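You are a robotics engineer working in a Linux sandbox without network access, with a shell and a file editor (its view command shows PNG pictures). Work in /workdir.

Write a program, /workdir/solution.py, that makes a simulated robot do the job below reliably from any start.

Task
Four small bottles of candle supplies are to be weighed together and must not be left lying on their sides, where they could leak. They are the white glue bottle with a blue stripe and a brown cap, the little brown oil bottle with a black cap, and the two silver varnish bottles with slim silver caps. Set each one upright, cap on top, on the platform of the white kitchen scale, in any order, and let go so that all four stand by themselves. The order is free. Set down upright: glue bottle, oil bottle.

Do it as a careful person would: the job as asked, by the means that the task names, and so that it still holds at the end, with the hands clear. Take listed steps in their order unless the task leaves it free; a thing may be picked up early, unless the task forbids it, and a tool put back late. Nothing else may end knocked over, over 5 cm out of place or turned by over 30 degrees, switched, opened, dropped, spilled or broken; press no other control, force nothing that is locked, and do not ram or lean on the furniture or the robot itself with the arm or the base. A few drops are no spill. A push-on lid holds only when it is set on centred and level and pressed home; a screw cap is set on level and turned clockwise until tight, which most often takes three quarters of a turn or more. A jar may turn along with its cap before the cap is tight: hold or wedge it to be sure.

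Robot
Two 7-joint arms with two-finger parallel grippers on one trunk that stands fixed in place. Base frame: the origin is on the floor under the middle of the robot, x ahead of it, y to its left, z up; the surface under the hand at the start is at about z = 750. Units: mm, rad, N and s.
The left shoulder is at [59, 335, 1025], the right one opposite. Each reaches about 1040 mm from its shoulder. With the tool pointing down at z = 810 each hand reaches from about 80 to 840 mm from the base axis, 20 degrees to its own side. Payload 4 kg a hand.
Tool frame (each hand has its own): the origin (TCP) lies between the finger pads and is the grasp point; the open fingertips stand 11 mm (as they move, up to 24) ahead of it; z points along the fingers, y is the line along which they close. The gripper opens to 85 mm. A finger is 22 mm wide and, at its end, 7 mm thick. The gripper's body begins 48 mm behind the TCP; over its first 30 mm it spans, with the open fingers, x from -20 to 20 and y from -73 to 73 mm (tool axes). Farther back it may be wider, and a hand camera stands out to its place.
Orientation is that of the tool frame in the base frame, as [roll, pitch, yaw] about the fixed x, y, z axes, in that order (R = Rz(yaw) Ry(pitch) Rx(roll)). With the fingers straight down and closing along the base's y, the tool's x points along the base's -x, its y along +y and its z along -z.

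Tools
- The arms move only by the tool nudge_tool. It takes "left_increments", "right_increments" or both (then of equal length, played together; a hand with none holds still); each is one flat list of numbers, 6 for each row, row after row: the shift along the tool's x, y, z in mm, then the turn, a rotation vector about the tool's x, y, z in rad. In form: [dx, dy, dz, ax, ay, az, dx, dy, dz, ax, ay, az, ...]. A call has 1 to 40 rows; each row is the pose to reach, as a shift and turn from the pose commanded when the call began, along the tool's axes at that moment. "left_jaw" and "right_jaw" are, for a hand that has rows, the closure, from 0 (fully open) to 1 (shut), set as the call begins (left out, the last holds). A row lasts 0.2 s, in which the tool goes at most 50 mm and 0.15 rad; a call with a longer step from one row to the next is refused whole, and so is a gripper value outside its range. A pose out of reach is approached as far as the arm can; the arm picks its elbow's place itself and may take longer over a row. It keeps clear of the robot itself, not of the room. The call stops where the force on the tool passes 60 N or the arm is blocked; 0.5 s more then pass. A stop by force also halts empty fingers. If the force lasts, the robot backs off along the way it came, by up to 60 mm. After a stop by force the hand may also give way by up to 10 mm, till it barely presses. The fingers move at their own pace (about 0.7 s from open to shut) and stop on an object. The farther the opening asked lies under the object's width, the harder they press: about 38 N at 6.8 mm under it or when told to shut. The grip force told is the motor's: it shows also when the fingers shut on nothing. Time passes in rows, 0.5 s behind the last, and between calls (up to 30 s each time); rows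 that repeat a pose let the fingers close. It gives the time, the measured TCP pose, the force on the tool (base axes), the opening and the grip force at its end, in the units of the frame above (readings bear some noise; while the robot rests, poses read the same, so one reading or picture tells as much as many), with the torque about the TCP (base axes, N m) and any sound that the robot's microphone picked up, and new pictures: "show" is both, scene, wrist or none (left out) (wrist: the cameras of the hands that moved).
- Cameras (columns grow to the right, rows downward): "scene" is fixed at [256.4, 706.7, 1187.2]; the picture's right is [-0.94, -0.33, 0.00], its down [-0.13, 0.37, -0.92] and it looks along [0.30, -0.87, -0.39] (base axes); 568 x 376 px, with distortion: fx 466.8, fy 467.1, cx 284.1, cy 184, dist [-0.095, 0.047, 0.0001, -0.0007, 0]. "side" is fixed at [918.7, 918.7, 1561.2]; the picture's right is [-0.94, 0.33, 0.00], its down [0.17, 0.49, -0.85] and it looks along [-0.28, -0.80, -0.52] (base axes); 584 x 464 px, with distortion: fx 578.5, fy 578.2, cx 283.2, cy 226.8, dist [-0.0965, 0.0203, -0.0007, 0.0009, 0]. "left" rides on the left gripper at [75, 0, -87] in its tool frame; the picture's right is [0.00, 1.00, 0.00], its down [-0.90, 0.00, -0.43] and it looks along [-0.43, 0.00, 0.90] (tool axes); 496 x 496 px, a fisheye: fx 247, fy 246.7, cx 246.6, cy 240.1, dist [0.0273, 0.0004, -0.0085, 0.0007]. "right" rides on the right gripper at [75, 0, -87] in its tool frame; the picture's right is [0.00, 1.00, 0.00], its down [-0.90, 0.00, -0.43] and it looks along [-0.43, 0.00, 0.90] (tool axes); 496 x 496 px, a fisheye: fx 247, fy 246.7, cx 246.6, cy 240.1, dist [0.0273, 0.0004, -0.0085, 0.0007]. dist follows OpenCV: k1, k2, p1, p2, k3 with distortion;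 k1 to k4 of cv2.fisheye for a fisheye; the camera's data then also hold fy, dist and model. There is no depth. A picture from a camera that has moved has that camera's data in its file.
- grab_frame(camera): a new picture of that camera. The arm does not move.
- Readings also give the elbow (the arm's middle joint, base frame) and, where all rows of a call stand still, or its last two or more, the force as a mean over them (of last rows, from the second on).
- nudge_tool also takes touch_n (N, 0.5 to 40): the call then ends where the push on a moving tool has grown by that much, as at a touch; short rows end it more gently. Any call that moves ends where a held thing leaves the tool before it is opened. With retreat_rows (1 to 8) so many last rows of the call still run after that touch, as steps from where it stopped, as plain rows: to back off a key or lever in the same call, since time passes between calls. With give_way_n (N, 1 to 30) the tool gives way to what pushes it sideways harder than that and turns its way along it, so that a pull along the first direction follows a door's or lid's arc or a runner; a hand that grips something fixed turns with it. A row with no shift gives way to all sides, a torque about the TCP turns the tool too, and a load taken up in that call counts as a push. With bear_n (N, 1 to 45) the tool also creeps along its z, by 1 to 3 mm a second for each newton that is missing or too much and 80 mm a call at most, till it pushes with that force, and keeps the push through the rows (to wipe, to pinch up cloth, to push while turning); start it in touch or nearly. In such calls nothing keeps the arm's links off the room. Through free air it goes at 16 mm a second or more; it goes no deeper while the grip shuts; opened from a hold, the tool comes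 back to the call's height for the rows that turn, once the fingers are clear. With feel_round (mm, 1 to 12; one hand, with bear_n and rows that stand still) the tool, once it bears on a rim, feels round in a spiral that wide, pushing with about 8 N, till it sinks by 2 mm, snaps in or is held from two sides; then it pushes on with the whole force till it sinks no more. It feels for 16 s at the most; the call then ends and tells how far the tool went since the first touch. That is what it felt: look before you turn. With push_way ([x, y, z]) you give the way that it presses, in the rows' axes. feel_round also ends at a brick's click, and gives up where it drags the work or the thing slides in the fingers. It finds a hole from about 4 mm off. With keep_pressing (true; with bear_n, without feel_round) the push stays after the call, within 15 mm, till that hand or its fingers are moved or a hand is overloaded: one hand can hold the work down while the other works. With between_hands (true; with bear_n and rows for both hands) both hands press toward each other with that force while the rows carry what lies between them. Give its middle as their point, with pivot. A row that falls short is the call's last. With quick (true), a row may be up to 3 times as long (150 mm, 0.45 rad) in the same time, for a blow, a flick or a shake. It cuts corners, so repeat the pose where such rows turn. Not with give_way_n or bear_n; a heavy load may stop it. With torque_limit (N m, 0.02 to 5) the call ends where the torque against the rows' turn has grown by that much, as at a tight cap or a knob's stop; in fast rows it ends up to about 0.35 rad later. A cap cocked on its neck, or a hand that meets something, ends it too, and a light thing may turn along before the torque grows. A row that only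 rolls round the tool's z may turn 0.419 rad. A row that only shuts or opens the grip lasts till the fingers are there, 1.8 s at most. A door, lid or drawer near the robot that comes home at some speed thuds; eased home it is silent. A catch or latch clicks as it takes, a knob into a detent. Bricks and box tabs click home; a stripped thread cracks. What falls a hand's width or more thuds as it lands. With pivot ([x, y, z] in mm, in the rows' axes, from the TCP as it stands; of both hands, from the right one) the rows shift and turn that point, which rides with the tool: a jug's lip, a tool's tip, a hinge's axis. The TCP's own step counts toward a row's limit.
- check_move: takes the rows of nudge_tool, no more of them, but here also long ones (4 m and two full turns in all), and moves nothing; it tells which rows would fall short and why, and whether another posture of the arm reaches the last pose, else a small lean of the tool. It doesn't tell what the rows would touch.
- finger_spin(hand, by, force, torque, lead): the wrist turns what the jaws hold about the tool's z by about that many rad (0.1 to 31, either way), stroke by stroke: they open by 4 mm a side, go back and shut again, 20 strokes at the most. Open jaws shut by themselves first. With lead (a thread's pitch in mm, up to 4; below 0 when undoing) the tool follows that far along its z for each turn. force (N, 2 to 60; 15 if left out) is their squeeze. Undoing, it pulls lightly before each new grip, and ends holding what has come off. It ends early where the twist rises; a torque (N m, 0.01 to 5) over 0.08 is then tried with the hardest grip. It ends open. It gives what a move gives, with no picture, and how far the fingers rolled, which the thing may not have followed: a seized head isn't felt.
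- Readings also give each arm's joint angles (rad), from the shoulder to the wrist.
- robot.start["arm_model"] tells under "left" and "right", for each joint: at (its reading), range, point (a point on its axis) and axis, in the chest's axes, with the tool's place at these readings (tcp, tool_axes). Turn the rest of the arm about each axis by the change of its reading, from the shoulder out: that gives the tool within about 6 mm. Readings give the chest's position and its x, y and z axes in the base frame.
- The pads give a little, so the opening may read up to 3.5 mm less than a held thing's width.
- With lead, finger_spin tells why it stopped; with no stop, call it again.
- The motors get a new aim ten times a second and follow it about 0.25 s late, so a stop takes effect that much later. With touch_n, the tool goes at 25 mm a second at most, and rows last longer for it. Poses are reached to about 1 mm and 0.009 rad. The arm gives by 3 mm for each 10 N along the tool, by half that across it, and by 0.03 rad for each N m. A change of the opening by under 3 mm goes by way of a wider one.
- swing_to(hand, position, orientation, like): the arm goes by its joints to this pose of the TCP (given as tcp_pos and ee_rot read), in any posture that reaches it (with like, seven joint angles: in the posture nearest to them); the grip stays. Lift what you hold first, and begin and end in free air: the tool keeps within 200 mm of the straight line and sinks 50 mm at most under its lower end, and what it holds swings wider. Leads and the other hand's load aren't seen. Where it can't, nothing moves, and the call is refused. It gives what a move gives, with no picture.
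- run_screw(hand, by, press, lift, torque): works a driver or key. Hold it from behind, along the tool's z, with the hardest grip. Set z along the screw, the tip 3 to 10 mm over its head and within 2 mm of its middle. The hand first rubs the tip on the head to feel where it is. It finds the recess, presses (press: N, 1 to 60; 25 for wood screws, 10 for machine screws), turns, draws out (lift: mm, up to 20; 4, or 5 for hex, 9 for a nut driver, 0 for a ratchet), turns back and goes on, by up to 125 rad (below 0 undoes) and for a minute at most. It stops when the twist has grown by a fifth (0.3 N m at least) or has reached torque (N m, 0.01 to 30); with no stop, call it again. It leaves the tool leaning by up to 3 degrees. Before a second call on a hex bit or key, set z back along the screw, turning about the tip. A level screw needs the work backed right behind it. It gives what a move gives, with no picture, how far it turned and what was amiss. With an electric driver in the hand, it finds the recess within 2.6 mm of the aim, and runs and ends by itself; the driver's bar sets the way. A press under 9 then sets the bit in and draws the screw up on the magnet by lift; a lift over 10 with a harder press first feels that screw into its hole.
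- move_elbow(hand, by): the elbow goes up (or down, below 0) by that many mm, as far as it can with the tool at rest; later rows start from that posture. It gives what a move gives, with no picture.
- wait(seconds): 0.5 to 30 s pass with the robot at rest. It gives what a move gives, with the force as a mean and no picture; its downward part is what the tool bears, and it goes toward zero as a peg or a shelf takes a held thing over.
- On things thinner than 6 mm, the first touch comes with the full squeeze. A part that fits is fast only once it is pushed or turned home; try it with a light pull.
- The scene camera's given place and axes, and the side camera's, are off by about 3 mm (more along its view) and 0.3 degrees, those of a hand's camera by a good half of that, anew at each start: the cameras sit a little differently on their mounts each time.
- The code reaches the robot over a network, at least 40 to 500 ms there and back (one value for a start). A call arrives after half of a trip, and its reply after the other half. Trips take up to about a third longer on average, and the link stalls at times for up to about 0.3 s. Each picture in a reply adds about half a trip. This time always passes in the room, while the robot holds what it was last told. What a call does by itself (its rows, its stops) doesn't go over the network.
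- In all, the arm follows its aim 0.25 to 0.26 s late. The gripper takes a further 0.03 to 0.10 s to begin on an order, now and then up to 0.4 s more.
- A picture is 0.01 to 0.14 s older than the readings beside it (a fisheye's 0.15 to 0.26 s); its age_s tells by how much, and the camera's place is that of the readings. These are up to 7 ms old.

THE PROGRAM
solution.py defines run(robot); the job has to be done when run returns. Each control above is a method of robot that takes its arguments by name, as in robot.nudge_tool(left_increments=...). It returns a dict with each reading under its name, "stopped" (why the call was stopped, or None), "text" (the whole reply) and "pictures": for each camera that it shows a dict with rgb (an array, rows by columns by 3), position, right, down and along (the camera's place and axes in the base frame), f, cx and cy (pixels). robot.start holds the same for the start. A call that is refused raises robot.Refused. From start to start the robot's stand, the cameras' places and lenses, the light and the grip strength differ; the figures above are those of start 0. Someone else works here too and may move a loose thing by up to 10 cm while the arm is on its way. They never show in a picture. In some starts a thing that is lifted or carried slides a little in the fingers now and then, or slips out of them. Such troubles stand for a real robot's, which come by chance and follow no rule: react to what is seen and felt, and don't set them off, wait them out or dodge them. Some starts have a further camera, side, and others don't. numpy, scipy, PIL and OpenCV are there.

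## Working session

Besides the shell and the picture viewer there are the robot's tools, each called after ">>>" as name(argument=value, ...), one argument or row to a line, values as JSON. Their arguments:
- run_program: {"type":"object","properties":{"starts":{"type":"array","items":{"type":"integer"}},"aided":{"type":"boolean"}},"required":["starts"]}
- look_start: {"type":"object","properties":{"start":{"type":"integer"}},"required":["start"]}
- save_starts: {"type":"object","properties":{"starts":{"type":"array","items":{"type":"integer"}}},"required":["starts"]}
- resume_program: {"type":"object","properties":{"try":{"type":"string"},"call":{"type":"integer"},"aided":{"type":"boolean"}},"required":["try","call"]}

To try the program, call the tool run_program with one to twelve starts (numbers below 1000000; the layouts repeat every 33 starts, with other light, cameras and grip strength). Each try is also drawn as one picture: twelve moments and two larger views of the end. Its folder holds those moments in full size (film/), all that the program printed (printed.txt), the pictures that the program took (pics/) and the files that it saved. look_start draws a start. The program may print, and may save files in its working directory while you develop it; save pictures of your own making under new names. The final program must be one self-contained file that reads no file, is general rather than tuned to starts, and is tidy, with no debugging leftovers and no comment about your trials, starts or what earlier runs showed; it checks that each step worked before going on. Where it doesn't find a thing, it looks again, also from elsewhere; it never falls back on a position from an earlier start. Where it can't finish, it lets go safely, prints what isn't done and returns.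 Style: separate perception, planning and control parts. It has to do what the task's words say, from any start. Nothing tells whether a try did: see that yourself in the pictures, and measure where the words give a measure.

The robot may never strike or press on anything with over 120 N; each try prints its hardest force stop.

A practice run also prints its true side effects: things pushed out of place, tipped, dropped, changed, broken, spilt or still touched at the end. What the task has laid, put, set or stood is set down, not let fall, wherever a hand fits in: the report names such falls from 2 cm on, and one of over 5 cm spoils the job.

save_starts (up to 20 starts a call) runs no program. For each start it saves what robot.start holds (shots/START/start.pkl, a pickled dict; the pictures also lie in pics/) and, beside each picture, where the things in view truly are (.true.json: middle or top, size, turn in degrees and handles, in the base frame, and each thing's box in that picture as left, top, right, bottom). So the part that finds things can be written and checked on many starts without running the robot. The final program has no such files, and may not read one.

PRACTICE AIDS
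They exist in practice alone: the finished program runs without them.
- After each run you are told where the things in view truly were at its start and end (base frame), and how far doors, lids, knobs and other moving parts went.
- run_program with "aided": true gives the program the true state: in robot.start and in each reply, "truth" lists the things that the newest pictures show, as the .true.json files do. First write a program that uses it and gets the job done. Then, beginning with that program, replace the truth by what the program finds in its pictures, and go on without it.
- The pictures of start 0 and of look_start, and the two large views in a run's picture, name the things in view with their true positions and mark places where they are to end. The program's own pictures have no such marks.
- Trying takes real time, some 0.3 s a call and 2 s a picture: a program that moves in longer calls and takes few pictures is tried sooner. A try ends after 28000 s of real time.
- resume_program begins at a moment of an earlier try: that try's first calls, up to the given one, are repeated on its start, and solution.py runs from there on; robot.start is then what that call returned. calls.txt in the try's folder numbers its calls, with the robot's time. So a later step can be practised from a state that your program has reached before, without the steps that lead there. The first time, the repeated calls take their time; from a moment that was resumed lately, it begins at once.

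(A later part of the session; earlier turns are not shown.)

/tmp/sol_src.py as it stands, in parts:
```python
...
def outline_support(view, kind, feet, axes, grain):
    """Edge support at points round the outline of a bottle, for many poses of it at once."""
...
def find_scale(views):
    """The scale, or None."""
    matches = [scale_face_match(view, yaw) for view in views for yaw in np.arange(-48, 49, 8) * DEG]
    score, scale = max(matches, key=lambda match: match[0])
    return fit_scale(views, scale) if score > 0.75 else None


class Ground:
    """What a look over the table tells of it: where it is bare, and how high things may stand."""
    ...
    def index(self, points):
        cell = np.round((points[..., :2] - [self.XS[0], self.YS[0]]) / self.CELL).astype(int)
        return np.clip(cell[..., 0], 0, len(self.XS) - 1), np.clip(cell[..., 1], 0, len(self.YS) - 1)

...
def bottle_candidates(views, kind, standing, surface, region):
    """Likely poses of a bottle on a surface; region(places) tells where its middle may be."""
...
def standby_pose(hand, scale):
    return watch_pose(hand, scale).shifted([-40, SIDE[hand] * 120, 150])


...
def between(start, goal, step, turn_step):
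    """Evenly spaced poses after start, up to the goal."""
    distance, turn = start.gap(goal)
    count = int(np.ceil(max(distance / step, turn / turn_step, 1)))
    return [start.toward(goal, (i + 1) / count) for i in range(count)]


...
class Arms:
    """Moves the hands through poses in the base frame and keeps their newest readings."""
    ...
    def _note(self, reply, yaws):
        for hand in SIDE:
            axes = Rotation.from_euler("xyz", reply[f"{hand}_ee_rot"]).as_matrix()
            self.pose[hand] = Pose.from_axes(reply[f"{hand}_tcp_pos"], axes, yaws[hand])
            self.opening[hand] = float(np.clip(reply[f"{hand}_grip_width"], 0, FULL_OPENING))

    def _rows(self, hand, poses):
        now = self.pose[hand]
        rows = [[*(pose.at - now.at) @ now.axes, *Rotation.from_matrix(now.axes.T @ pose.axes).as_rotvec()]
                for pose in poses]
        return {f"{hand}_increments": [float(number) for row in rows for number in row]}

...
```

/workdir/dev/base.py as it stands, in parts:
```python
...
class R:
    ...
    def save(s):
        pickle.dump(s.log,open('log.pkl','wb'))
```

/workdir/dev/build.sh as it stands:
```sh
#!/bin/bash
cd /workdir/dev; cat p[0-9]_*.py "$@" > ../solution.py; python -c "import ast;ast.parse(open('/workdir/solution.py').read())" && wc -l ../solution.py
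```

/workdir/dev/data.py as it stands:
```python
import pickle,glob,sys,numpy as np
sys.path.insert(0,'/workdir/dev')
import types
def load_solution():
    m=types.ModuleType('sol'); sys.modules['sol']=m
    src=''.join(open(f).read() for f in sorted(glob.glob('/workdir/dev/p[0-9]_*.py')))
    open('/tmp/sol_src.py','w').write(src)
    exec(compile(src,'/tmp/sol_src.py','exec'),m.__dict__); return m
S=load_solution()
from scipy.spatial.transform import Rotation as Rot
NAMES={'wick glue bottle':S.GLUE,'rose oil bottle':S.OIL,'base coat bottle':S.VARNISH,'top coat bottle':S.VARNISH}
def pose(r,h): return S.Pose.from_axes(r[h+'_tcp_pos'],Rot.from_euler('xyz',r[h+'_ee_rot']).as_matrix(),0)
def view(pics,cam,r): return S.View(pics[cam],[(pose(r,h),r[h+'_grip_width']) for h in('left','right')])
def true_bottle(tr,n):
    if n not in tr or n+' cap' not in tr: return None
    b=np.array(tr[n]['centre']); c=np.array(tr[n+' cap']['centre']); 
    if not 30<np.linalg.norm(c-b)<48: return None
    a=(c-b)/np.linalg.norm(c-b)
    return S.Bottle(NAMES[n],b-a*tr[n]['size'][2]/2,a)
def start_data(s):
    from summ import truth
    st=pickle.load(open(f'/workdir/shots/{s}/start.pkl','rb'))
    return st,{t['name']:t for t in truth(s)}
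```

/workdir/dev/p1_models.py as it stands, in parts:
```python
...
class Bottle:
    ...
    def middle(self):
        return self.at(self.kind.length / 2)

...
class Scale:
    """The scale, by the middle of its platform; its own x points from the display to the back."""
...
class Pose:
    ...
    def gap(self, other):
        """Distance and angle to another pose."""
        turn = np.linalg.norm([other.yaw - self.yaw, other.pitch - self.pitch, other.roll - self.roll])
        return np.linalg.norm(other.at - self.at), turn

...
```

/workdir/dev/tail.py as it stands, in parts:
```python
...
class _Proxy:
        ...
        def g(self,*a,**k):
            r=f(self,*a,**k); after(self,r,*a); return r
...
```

>>> run_program(
  starts=[16,17],
  aided=true,
)

```text
start 16: the program ran to its end; ended at 676 s after 174 calls; force stops 0; side effects: none; picture: runs/007_start16/film.png
truly, at the start (base frame, mm): wick glue bottle middle [604.0, -323.0, 766.0], turned -135.0 degrees; kitchen scale pan top [843.0, -25.0, 768.0], turned -90.0 degrees; rose oil bottle middle [550.0, -9.0, 762.0], turned 11.0 degrees; top coat bottle middle [550.0, 161.0, 765.0], turned -90.0 degrees; base coat bottle middle [548.0, -158.0, 765.0], turned -14.0 degrees; green wax cactus middle [550.0, -270.0, 764.0], turned -90.0 degrees; base coat bottle cap middle [548.0, -198.0, 766.0], turned -14.0 degrees; top coat bottle cap middle [550.0, 121.0, 766.0], turned -90.0 degrees; soy wax cube middle [550.0, 232.0, 759.0], turned -90.0 degrees; wick glue bottle cap middle [634.0, -353.0, 766.0], turned -135.0 degrees; soy wax cube middle [549.0, 53.0, 759.0], turned -86.0 degrees; soy wax cube middle [550.0, -90.0, 759.0], turned -90.0 degrees; seven-cup succulent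 mould middle [761.0, -213.0, 836.0], turned -80.0 degrees; rose oil bottle cap middle [555.0, -45.0, 761.0], turned 11.0 degrees; tool case lid middle [823.0, -225.0, 815.0], turned to -0.0 degrees (shut 0.0, open 100.0); kitchen scale tare button middle [739.0, -80.0, 769.0], slid to -0.0 (shut 0.0, open 2.0)
truly, at the end (base frame, mm): wick glue bottle middle [604.0, -323.0, 766.0], turned -135.0 degrees; kitchen scale pan top [843.0, -25.0, 768.0], turned -90.0 degrees; rose oil bottle middle [550.0, -9.0, 762.0], turned 11.0 degrees; top coat bottle middle [550.0, 161.0, 765.0], turned -90.0 degrees; base coat bottle middle [548.0, -158.0, 765.0], turned -14.0 degrees; base coat bottle cap middle [548.0, -198.0, 766.0], turned -14.0 degrees; seven-cup succulent mould middle [761.0, -213.0, 836.0], turned -80.0 degrees; top coat bottle cap middle [550.0, 121.0, 766.0], turned -90.0 degrees; soy wax cube middle [550.0, 232.0, 759.0], turned -90.0 degrees; green wax cactus middle [550.0, -270.0, 764.0], turned -90.0 degrees; soy wax cube middle [550.0, -90.0, 759.0], turned -90.0 degrees; soy wax cube middle [549.0, 53.0, 759.0], turned -86.0 degrees; rose oil bottle cap middle [555.0, -45.0, 761.0], turned 11.0 degrees; wick glue bottle cap middle [634.0, -353.0, 766.0], turned -135.0 degrees; brown mailer box middle [752.0, 250.0, 763.0], turned -88.0 degrees; kitchen scale tare button middle [739.0, -80.0, 769.0], slid to -0.0 (shut 0.0, open 2.0)
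truly, parts that move: tool case lid turns from 0 (shut) to 100 (open) degrees: -0 at the start, -0 to -0 on the way, -0 at the end; kitchen scale tare button slides from 0 (shut) to 2 (open) mm: -0 at the start, -0 to -0 on the way, -0 at the end

start 17: the program ran to its end; ended at 714 s after 214 calls; force stops 0; side effects: none; picture: runs/007_start17/film.png
truly, at the start (base frame, mm): wick glue bottle middle [604.0, -273.0, 766.0], turned -135.0 degrees; kitchen scale pan top [843.0, 25.0, 768.0], turned -90.0 degrees; rose oil bottle middle [550.0, 41.0, 762.0], turned 11.0 degrees; top coat bottle middle [550.0, 211.0, 765.0], turned -90.0 degrees; base coat bottle middle [548.0, -108.0, 765.0], turned -14.0 degrees; base coat bottle cap middle [548.0, -148.0, 766.0], turned -14.0 degrees; green wax cactus middle [550.0, -220.0, 764.0], turned -90.0 degrees; top coat bottle cap middle [550.0, 171.0, 766.0], turned -90.0 degrees; soy wax cube middle [550.0, 282.0, 759.0], turned -90.0 degrees; soy wax cube middle [550.0, -40.0, 759.0], turned -90.0 degrees; soy wax cube middle [549.0, 103.0, 759.0], turned -86.0 degrees; rose oil bottle cap middle [555.0, 5.0, 761.0], turned 11.0 degrees; wick glue bottle cap middle [634.0, -303.0, 766.0], turned -135.0 degrees; seven-cup succulent mould middle [761.0, -163.0, 836.0], turned -80.0 degrees
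truly, at the end (base frame, mm): wick glue bottle middle [604.0, -273.0, 766.0], turned -135.0 degrees; kitchen scale pan top [843.0, 25.0, 768.0], turned -90.0 degrees; rose oil bottle middle [550.0, 41.0, 762.0], turned 11.0 degrees; top coat bottle middle [550.0, 211.0, 765.0], turned -90.0 degrees; base coat bottle middle [548.0, -108.0, 765.0], turned -14.0 degrees; top coat bottle cap middle [550.0, 171.0, 766.0], turned -90.0 degrees; base coat bottle cap middle [548.0, -148.0, 766.0], turned -14.0 degrees; green wax cactus middle [550.0, -220.0, 764.0], turned -90.0 degrees; seven-cup succulent mould middle [761.0, -163.0, 836.0], turned -80.0 degrees; soy wax cube middle [550.0, 282.0, 759.0], turned -90.0 degrees; soy wax cube middle [549.0, 103.0, 759.0], turned -86.0 degrees; wick glue bottle cap middle [634.0, -303.0, 766.0], turned -135.0 degrees; soy wax cube middle [550.0, -40.0, 759.0], turned -90.0 degrees; round candle glass middle [760.0, 160.0, 773.0], turned -90.0 degrees; tool case lid middle [823.0, -175.0, 815.0], turned to -0.0 degrees (shut 0.0, open 100.0); tabbed wick middle [800.0, 215.0, 785.0], turned -90.0 degrees
truly, parts that move: tool case lid turns from 0 (shut) to 100 (open) degrees: -0 at the start, -0 to -0 on the way, -0 at the end; kitchen scale tare button slides from 0 (shut) to 2 (open) mm: -0 at the start, -0 to -0 on the way, -0 at the end
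```

```bash
cd /workdir; head -c 2500 runs/007_start16/printed.txt; echo; head -c 1200 runs/007_start17/printed.txt
```

```text
  16 survey t=24 scale [843. -26. 768.] 0.1 [('g', 0.81, 'L', 616, -341), ('v', 0.62, 'L', 875, 454), ('o', 0.62, 'L', 551, -21), ('v', 0.61, 'L', 852, -444)]
No way to take the varnish bottle as it lies.
  17 grasp glue right lean 30 yaw -45 open 59 put yaw 10 True
Looking again, since the left hand fell short by 160 mm and 2.01 rad.
  30 survey t=79 scale [843. -26. 768.] 0.0 [('g', 0.81, 'L', 617, -341), ('o', 0.68, 'L', 551, -21), ('v', 0.55, 'L', 551, 142), ('v', 0.54, 'L', 359, -86)]
  31 grasp glue right lean 30 yaw -45 open 59 put yaw 10 True
Looking again, since the left hand fell short by 158 mm and 2.02 rad.
  44 survey t=135 scale [843. -27. 768.] 0.0 [('g', 0.82, 'L', 617, -341), ('o', 0.68, 'L', 551, -21), ('v', 0.59, 'L', 358, -88), ('v', 0.57, 'L', 551, 142)]
  45 grasp glue right lean 30 yaw -45 open 59 put yaw 10 True
Looking again, since the left hand fell short by 157 mm and 2.00 rad.
  58 survey t=190 scale [843. -27. 768.] -0.0 [('g', 0.82, 'L', 616, -341), ('o', 0.65, 'L', 551, -21), ('v', 0.55, 'L', 551, 141), ('v', 0.53, 'L', 358, -89)]
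  59 grasp glue right lean 40 yaw -45 open 59 put yaw 8 True
Looking again, since the left hand fell short by 157 mm and 2.01 rad.
  72 survey t=246 scale [842. -26. 768.] 0.0 [('g', 0.82, 'L', 617, -340), ('o', 0.64, 'L', 551, -21), ('v', 0.58, 'L', 358, -88), ('v', 0.53, 'L', 551, 142)]
  73 grasp glue right lean 40 yaw -45 open 59 put yaw 8 True
Looking again, since the left hand fell short by 158 mm and 2.02 rad.
  86 survey t=302 scale [843. -26. 768.] 0.1 [('g', 0.82, 'L', 616, -341), ('o', 0.64, 'L', 551, -21), ('v', 0.55, 'L', 551, 142), ('v', 0.54, 'L', 358, -86)]
  87 grasp glue right lean 30 yaw -46 open 59 put yaw 8 True
Looking again, since the left hand fell short by 157 mm and 2.01 rad.
  100 survey t=357 scale [843. -27. 768.] -0.2 [('g', 0.83, 'L', 616, -341), ('o', 0.66, 'L', 551, -21), ('v', 0.54, 'L', 358, -88), ('v', 0.54, 'L', 551, 142)]
  101 grasp glue right lean 30 yaw -45 open 59 put yaw 8 True
Looking again, since the left hand fell short by 156 mm and 2.00 rad.
  114 survey t=413 scale [843. -26. 768.] 0.2 [('g', 0.83, 'L', 616, -341), ('o', 0.68, 'L', 551, -21), ('v', 0.54, 'L', 358, -86), ('v', 0.53, 'L', 551, 142)]
  115 grasp glue right lean 30 yaw -45 open 59 put yaw 8 True
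Looking again, since the left hand fell short by 158 mm and 2.02 rad.
  128 survey t=469 scale [843. -26. 768.] 0.1 [('g', 0.82, 'L', 617, -341), ('o', 0.64, 'L', 551, -21), ('v', 0.57, 'L', 358, 
  16 survey t=24 scale [846.  26. 768.] 0.2 [('g', 0.68, 'L', 618, -287), ('v', 0.65, 'L', 458, -703), ('v', 0.64, 'L', 360, 668), ('o', 0.63, 'L', 972, -373)]
  17 grasp varn right lean 45 yaw -169 open 57 put yaw 11 True
Looking again, since the left hand fell short by 144 mm and 1.81 rad.
  30 survey t=82 scale [846.  27. 768.] 0.4 [('g', 0.7, 'L', 617, -288), ('v', 0.68, 'L', 457, -703), ('v', 0.63, 'L', 551, 189), ('o', 0.61, 'L', 296, 288)]
  31 grasp varn right lean 45 yaw -166 open 57 put yaw 12 True
Looking again, since the left hand fell short by 148 mm and 1.88 rad.
  44 survey t=139 scale [846.  27. 768.] 0.3 [('g', 0.69, 'L', 616, -289), ('v', 0.66, 'L', 510, -698), ('v', 0.61, 'L', 551, 189), ('o', 0.6, 'L', 298, 289)]
   CHECK 45 right hand would fall short: row 7, 8, 9, 10, 11, 12, 13, 14, 15, 16, 17, 18, 19, 20, 21, 22, 23, 24, 25, 26 (row 7: joint 7 at its end (1 is at the shoulder); short by 20.0 mm and 2.321 rad; another posture of the arm reaches the last pose)
   CHECK 46 right hand would fall short: row 7, 8, 9, 10, 11, 12, 13, 14, 15, 16, 17, 18, 19, 20, 21, 22, 23, 24 (row 7: joint 7 at its end (1 is at the shoulder); short by 20.0 mm and 2.321 rad; another
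```

```bash
cd /workdir/dev; sed -n 1,20p ../runs/007_start16/calls.txt | cut -c1-200; cat > t8.py <<'E'
from data import *
from PIL import Image
L=pickle.load(open('/workdir/runs/007_start16/log.pkl','rb'))
ims=[]
for n,tag,pics,r,fresh,tr,held in L[:10]:
    c=list(pics)[0]
    print(n,tag,c,r[c+'_tcp_pos'],r[c+'_ee_rot'],r[c+'_joint angles'])
    ims.append(pics[c]['rgb'])
Image.fromarray(np.vstack([np.hstack(ims[0:8:2]),np.hstack(ims[1:8:2])])).save('/tmp/a.png')
st=pickle.load(open('/workdir/shots/0/start.pkl','rb'))
print(st['arm_model'])
E
python t8.py
```

```text
1 1.9 s nudge_tool
2 4.4 s nudge_tool
3 4.7 s grab_frame
4 5.0 s grab_frame
5 8.6 s nudge_tool
6 10.3 s nudge_tool
7 10.5 s grab_frame
8 11.0 s grab_frame
9 14.2 s nudge_tool
10 16.3 s nudge_tool
11 16.5 s grab_frame
12 17.0 s grab_frame
13 21.4 s nudge_tool
14 23.6 s nudge_tool
15 23.8 s grab_frame
16 24.2 s grab_frame
17 54.5 s check_move
18 56.7 s nudge_tool
19 59.6 s nudge_tool
20 62.3 s nudge_tool
3 look_with_both right [595.0, -189.1, 964.0] [-3.142, 0.001, 3.139] [-0.225, 0.89, -1.121, 1.192, 0.778, 1.489, 2.37]
4 look_with_both left [594.8, 190.6, 963.4] [3.141, 0.0, -3.142] [-0.161, 0.798, -0.887, 1.197, 0.597, 1.401, 2.482]
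7 look_with_both right [520.0, -361.8, 971.7] [-3.14, 0.002, 2.711] [-0.724, 0.698, -1.157, 1.538, 0.653, 1.337, 2.208]
8 look_with_both left [517.0, 361.8, 972.2] [-3.138, 0.005, -2.702] [-0.616, 0.564, -0.871, 1.555, 0.447, 1.227, 2.375]
11 look_with_both right [674.2, -139.6, 991.8] [3.14, -0.005, -3.141] [0.073, 1.037, -1.018, 0.592, 0.834, 1.744, 2.564]
12 look_with_both left [674.6, 139.9, 993.7] [-3.14, -0.005, 3.14] [0.11, 0.993, -0.792, 0.586, 0.642, 1.705, 2.627]
15 look_with_both right [763.5, -170.1, 948.1] [3.14, 0.349, -3.14] [-0.084, 1.016, -1.004, 0.934, 1.023, 1.244, 2.438]
16 look_with_both left [753.9, 101.3, 946.5] [3.142, 0.344, 3.04] [0.084, 0.979, -0.787, 0.873, 0.824, 1.192, 2.538]
21 look_with_both right [594.8, -191.2, 963.8] [3.141, 0.002, -3.14] [-0.227, 0.881, -1.107, 1.197, 0.768, 1.48, 2.381]
22 look_with_both left [593.7, 190.1, 963.3] [-3.14, -0.002, 3.141] [-0.143, 0.78, -0.834, 1.201, 0.559, 1.388, 2.505]
{'left': {'at': [-0.12619, 0.28484, -0.38467, 1.42401, 0.10647, 1.45316, 2.88485], 'range': [[-3.05433, 3.05433], [-2.19911, 2.19911], [-3.05433, 3.05433], [0.03491, 2.53073], [-3.05433, 3.05433], [-2.04204, 2.04204], [-3.05433, 3.05433]], 'point': [[60.0, 330.0, -128.4], [59.3, 335.3, 0.0], [117.2, 349.1, 201.9], [174.3, 350.4, 404.5], [372.9, 291.7, 380.7], [474.6, 264.8, 368.3], [474.6, 264.6, 200.8]], 'axis': [[0.0, 0.0, -1.0], [-0.1259, 0.992, 0.0], [0.2788, 0.0354, 0.9597], [0.2405, 0.9649, -0.1054], [0.9605, -0.2523, -0.1174], [0.254, 0.9672, 0.0001], [0.0, 0.0001, -1.0]], 'slides': [False, False, False, False, False, False, False], 'tcp': [474.6, 264.6, 58.8], 'tool_axes': [[-1.0, 0.0002, 0.0], [0.0002, 1.0, 0.0001], [0.0, 0.0001, -1.0]]}, 'right': {'at': [0.56531, 0.09547, -0.02915, 1.37846, 0.00279, 1.66766, 2.54731], 'range':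 [[-3.05433, 3.05433], [-2.19911, 2.19911], [-3.05433, 3.05433], [0.03491, 2.53073], [-3.05433, 3.05433], [-2.04204, 2.04204], [-3.05433, 3.05433]], 'point': [[60.0, -330.0, -128.4], [62.9, -334.5, 0.0], [83.2, -329.2, 209.4], [96.6, -313.1, 418.9], [265.0, -191.7, 439.0], [352.2, -132.6, 449.3], [352.1, -132.4, 281.8]], 'axis': [[0.0, 0.0, 1.0], [-0.5357, 0.8444, 0.0], [-0.0806, -0.0511, -0.9954], [-0.56, 0.8285, 0.0028], [-0.8248, -0.5572, -0.0967], [-0.5598, 0.8286, 0.0], [0.0001, 0.0, 1.0]], 'slides': [False, False, False, False, False, False, False], 'tcp': [352.1, -132.4, 139.8], 'tool_axes': [[-1.0, 0.0001, 0.0001], [0.0001, 1.0, 0.0], [-0.0001, 0.0, -1.0]]}}
```

View /tmp/a.png

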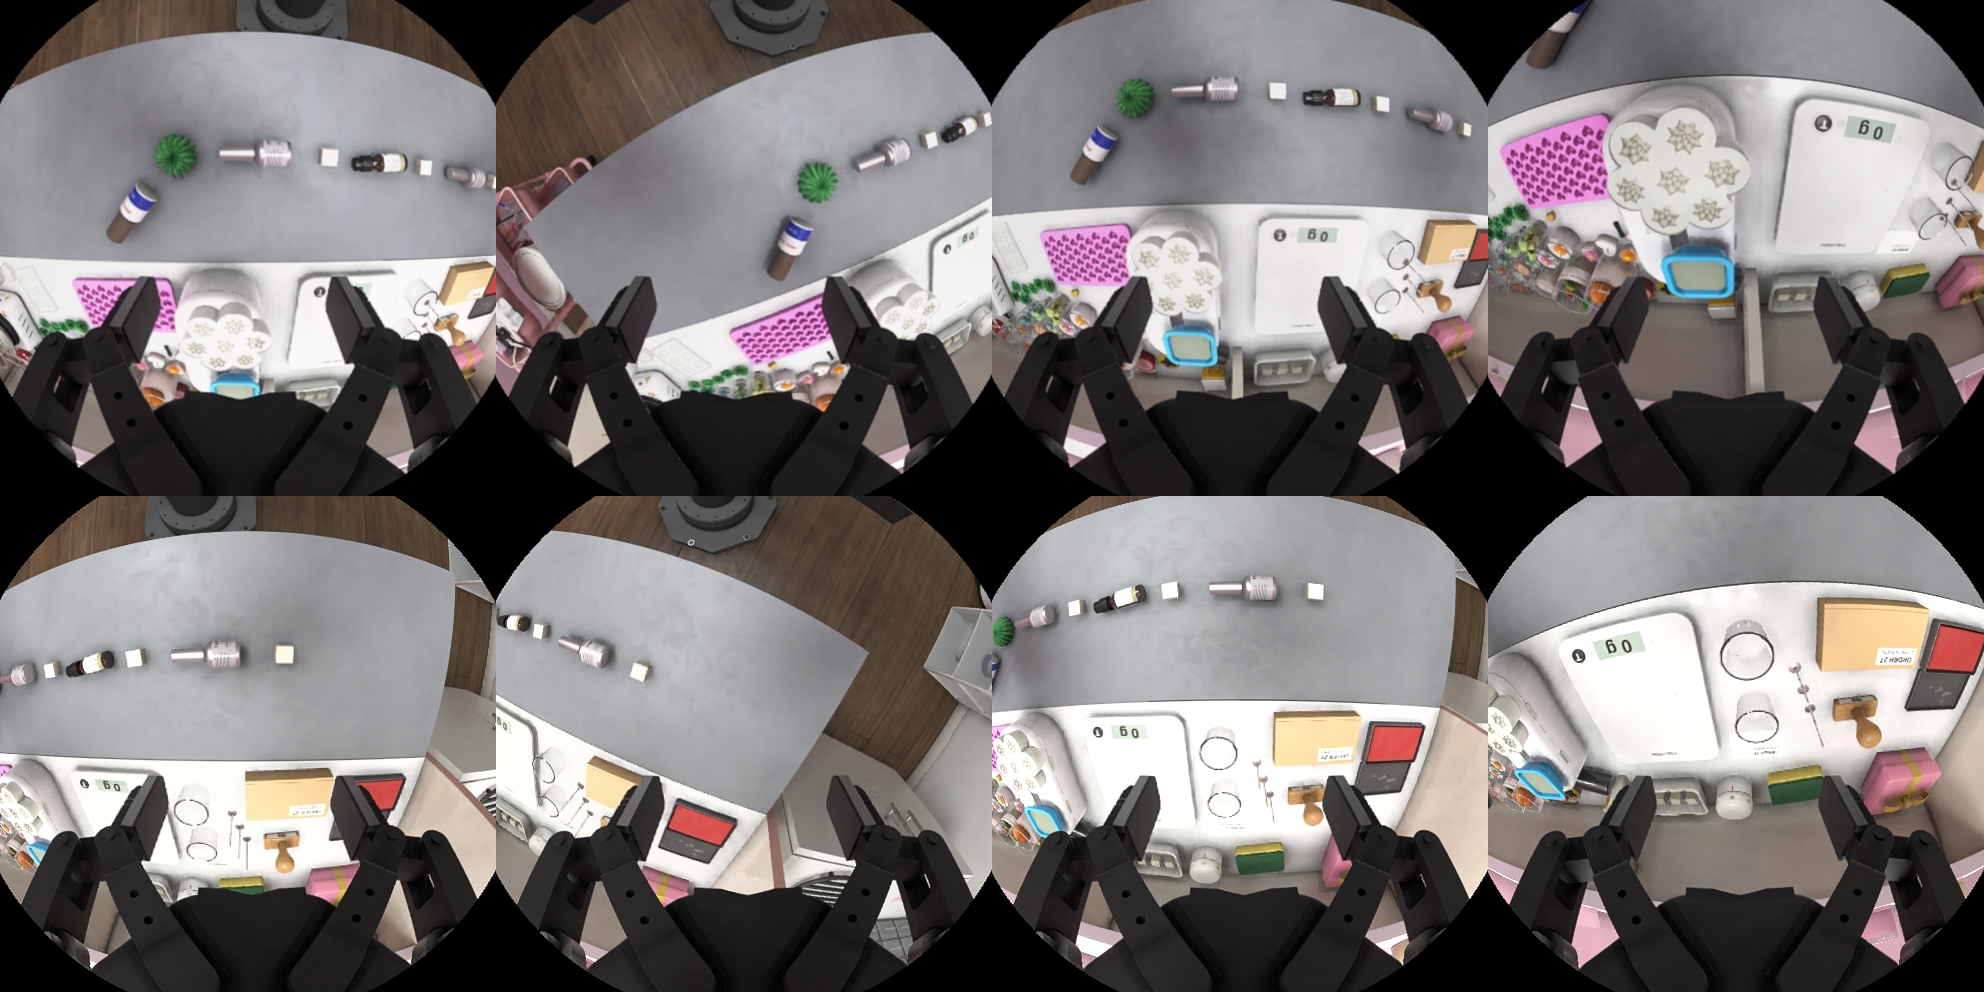

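```bash
cd /workdir/dev; cat > x1.py <<'E'

def run(robot):
    a=Arms(robot)
    sc=Scale(np.array([843.,-25,768]),0)
    goal=standby_pose('left',sc); print(a.pose['left'],goal)
    poses=between(a.pose['left'],goal,40,0.125)
    print(robot.check_move(**a._rows('left',poses))['text'])
    for i in range(0,len(poses),4):
        r=robot.nudge_tool(**a._rows('left',poses[i:i+4])); a._note(r,{'left':poses[i].yaw,'right':0})
        print(r['left_joint angles'],r['left_elbow'],np.round(a.pose['left'].gap(poses[min(i+3,len(poses)-1)]),2),r['stopped'])
    print(r['text'])
E
./build.sh x1.py
```

```text
1164 ../solution.py
```

>>> resume_program(
  try="007_start16",
  call=14,
)

```text
start 16: the program crashed; ended at 27 s after 4 calls; force stops 0; side effects: none; picture: runs/008_start16/film.png
truly, at the start (base frame, mm): wick glue bottle middle [604.0, -323.0, 766.0], turned -135.0 degrees; kitchen scale pan top [843.0, -25.0, 768.0], turned -90.0 degrees; rose oil bottle middle [550.0, -9.0, 762.0], turned 11.0 degrees; top coat bottle middle [550.0, 161.0, 765.0], turned -90.0 degrees; base coat bottle middle [548.0, -158.0, 765.0], turned -14.0 degrees; green wax cactus middle [550.0, -270.0, 764.0], turned -90.0 degrees; base coat bottle cap middle [548.0, -198.0, 766.0], turned -14.0 degrees; top coat bottle cap middle [550.0, 121.0, 766.0], turned -90.0 degrees; soy wax cube middle [550.0, 232.0, 759.0], turned -90.0 degrees; wick glue bottle cap middle [634.0, -353.0, 766.0], turned -135.0 degrees; soy wax cube middle [549.0, 53.0, 759.0], turned -86.0 degrees; soy wax cube middle [550.0, -90.0, 759.0], turned -90.0 degrees; seven-cup succulent mould middle [761.0, -213.0, 836.0], turned -80.0 degrees; rose oil bottle cap middle [555.0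, -45.0, 761.0], turned 11.0 degrees; tool case lid middle [823.0, -225.0, 815.0], turned to -0.0 degrees (shut 0.0, open 100.0); kitchen scale tare button middle [739.0, -80.0, 769.0], slid to -0.0 (shut 0.0, open 2.0)
truly, at the end (base frame, mm): wick glue bottle middle [604.0, -323.0, 766.0], turned -135.0 degrees; kitchen scale pan top [843.0, -25.0, 768.0], turned -90.0 degrees; rose oil bottle middle [550.0, -9.0, 762.0], turned 11.0 degrees; top coat bottle middle [550.0, 161.0, 765.0], turned -90.0 degrees; base coat bottle middle [548.0, -158.0, 765.0], turned -14.0 degrees; seven-cup succulent mould middle [761.0, -213.0, 836.0], turned -80.0 degrees; tool case lid middle [823.0, -225.0, 815.0], turned to -0.0 degrees (shut 0.0, open 100.0); grey-green wax slab middle [878.0, -205.0, 837.0], turned -90.0 degrees; blue silicone tub middle [878.0, -205.0, 838.0], turned -90.0 degrees; tabbed wick middle [800.0, 165.0, 785.0], turned -90.0 degrees; white tool case middle [823.0, -225.0, 778.0], turned -90.0 degrees; round candle glass middle [760.0, 110.0, 773.0], turned -90.0 degrees; kitchen scale tare button middle [739.0, -80.0, 769.0], slid to -0.0 (shut 0.0, open 2.0); tabbed wick middle [832.0, 177.0, 785.0], turned -90.0 degrees; tabbed wick middle [864.0, 189.0, 785.0], turned -90.0 degrees; round candle glass middle [850.0, 115.0, 773.0], turned -90.0 degrees
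truly, parts that move: tool case lid turns from 0 (shut) to 100 (open) degrees: -0 at the start, -0 to -0 on the way, -0 at the end; kitchen scale tare button slides from 0 (shut) to 2 (open) mm: -0 at the start, -0 to -0 on the way, -0 at the end
Pose(at=array([754.1, 101.3, 946.7]), yaw=np.float64(-0.10159265358979308), pitch=np.float64(0.34399999999999986), roll=np.float64(0.00040734641020667706)) Pose(at=array([ 671.92210506,  272.22595264, 1029.54809472]), yaw=2.0943951023931953, pitch=-1.0471975511965976, roll=0.0)
left hand would fall short: row 6, 7, 8, 9, 10, 11, 12, 13 (row 6: joint 4 at its end (1 is at the shoulder); short by 9.0 mm and 0.14 rad; another posture of the arm reaches the last pose)
[0.23, 1.157, -0.71, 0.251, 0.709, 1.728, 2.431] [438.1, 250.1, 1191.8] [1.8  0.01] None
[0.272, 1.22, -0.695, 0.051, 0.709, 1.852, 2.454] [440.4, 231.8, 1170.5] [32.23  0.41] None
Traceback (most recent call last):
  File "solution.py", line 1162, in run
    r=robot.nudge_tool(**a._rows('left',poses[i:i+4])); a._note(r,{'left':poses[i].yaw,'right':0})
Refused: row 1 steps farther than a row can; nothing moved
```

```bash
cd /workdir/dev; cat > t9.py <<'E'
from data import *
import time
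np.set_printoptions(precision=2,suppress=True,linewidth=200)
def parts(views,b):
    out=[]
    k=b.kind; n=sum(max(2,round((q-p)/4)) for p,q in k.walls)
    for v in views:
        s,seen=S.outline_support(v,k,b.foot[None],b.axis[None],0); s=s[0]; seen=seen[0]
        if seen.mean()>0.3:
            out.append('d%d s%.1f L%.2f R%.2f '%(np.linalg.norm(v.position-b.middle),seen.mean(),s[:n].mean(),s[n:2*n].mean())+str(s[2*n:].reshape(-1,5).mean(1)))
    return out
for run in ('007_start16','007_start17'):
    L=pickle.load(open(f'/workdir/runs/{run}/log.pkl','rb'))
    vs=[view(e[2],list(e[2])[0],e[3]) for e in L[4:8]]; tr=L[7][5]
    sc=S.find_scale(vs[2:]); g=S.Ground(vs[:2]); t0=time.time()
    for k in S.KINDS:
      for st in (False,True):
        c=S.bottle_candidates(vs,k,st,750.,lambda p:(g.off_table[g.index(p)]<100))
        for b in sorted(c,key=lambda b:-b.score)[:5]:
            ok=min(np.linalg.norm(true_bottle(tr,n).foot-b.foot) for n in NAMES if NAMES[n] is k)<8
            print('T' if ok else 'F',k.name[:4],st,round(b.score,2),b.middle.astype(int),parts(vs,b))
    print(time.time()-t0)
E
python t9.py
```

```text
T glue False 0.87 [ 616 -343  766] ['d373 s1.0 L0.80 R0.79 [0.5  1.2  1.1  1.11]']
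T oil  False 0.56 [550 -22 761] ['d342 s1.0 L0.79 R0.79 [1.09 0.59 1.09]', 'd361 s1.0 L0.34 R0.13 [0.37 0.61 0.2 ]']
F varn False 0.63 [762 466 765] ['d481 s0.5 L0.35 R0.50 [ 0.   -0.12]']
F varn False 0.57 [739 467 765] ['d475 s0.6 L0.15 R0.46 [0.   0.97]']
F varn False 0.56 [715 381 765] ['d413 s1.0 L0.37 R0.95 [-0.13 -0.05]', 'd365 s0.5 L0.33 R0.60 [-0.04  0.  ]']
T varn False 0.55 [ 549 -180  765] ['d320 s1.0 L0.35 R0.67 [0.53 0.3 ]', 'd452 s1.0 L0.81 R0.67 [0.57 0.65]']
F varn False 0.53 [797 464 765] ['d449 s0.6 L0.35 R0.72 [ 0.  -0.3]']
F varn True 0.35 [560 -46 789] ['d307 s1.0 L0.63 R0.34 [ 0.22 -0.01]', 'd347 s1.0 L0.20 R0.29 [0.32 0.7 ]']
F varn True 0.33 [ 709 -413  789] ['d413 s1.0 L0.22 R0.20 [0.09 0.41]', 'd327 s0.8 L0.71 R0.30 [0.05 0.  ]']
F varn True 0.33 [ 709 -413  789] ['d413 s1.0 L0.22 R0.20 [0.09 0.41]', 'd327 s0.8 L0.72 R0.30 [0.05 0.  ]']
F varn True 0.33 [ 709 -417  789] ['d416 s1.0 L0.26 R0.18 [0.1  0.17]', 'd330 s0.8 L0.71 R0.30 [0.06 0.  ]']
F varn True 0.3 [553 -22 789] ['d316 s1.0 L0.61 R0.48 [-0.18  0.8 ]', 'd336 s1.0 L0.20 R0.10 [ 0.04 -0.05]']
27.160503149032593
T glue False 0.86 [ 619 -286  766] ['d343 s1.0 L0.83 R0.82 [0.36 1.14 1.04 1.17]']
T oil  False 0.64 [553  26 761] ['d360 s1.0 L0.80 R0.86 [0.93 0.27 1.12]', 'd343 s1.0 L0.66 R0.47 [0.42 0.43 0.08]']
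F oil  True 0.31 [561  -8 786] ['d322 s1.0 L0.52 R0.30 [0.12 0.33 0.69]', 'd333 s1.0 L0.28 R0.38 [-0.39  0.32  0.66]']
T varn False 0.61 [552 189 765] ['d458 s0.9 L0.63 R0.46 [0.17 0.37]', 'd323 s1.0 L0.92 R0.48 [0.63 0.48]']
F varn False 0.6 [774 506 765] ['d430 s0.7 L0.31 R0.93 [ 0.   -0.36]']
F varn False 0.59 [772 506 765] ['d430 s0.7 L0.30 R0.91 [ 0.   -0.35]']
T varn False 0.58 [ 551 -129  765] ['d316 s1.0 L0.55 R0.53 [0.67 0.45]', 'd419 s1.0 L0.70 R0.61 [0.48 0.42]']
F varn False 0.47 [715 459 765] ['d462 s0.7 L0.12 R0.67 [-0.25  0.  ]', 'd381 s0.6 L0.41 R0.58 [-0.15  0.  ]']
22.128883600234985
```

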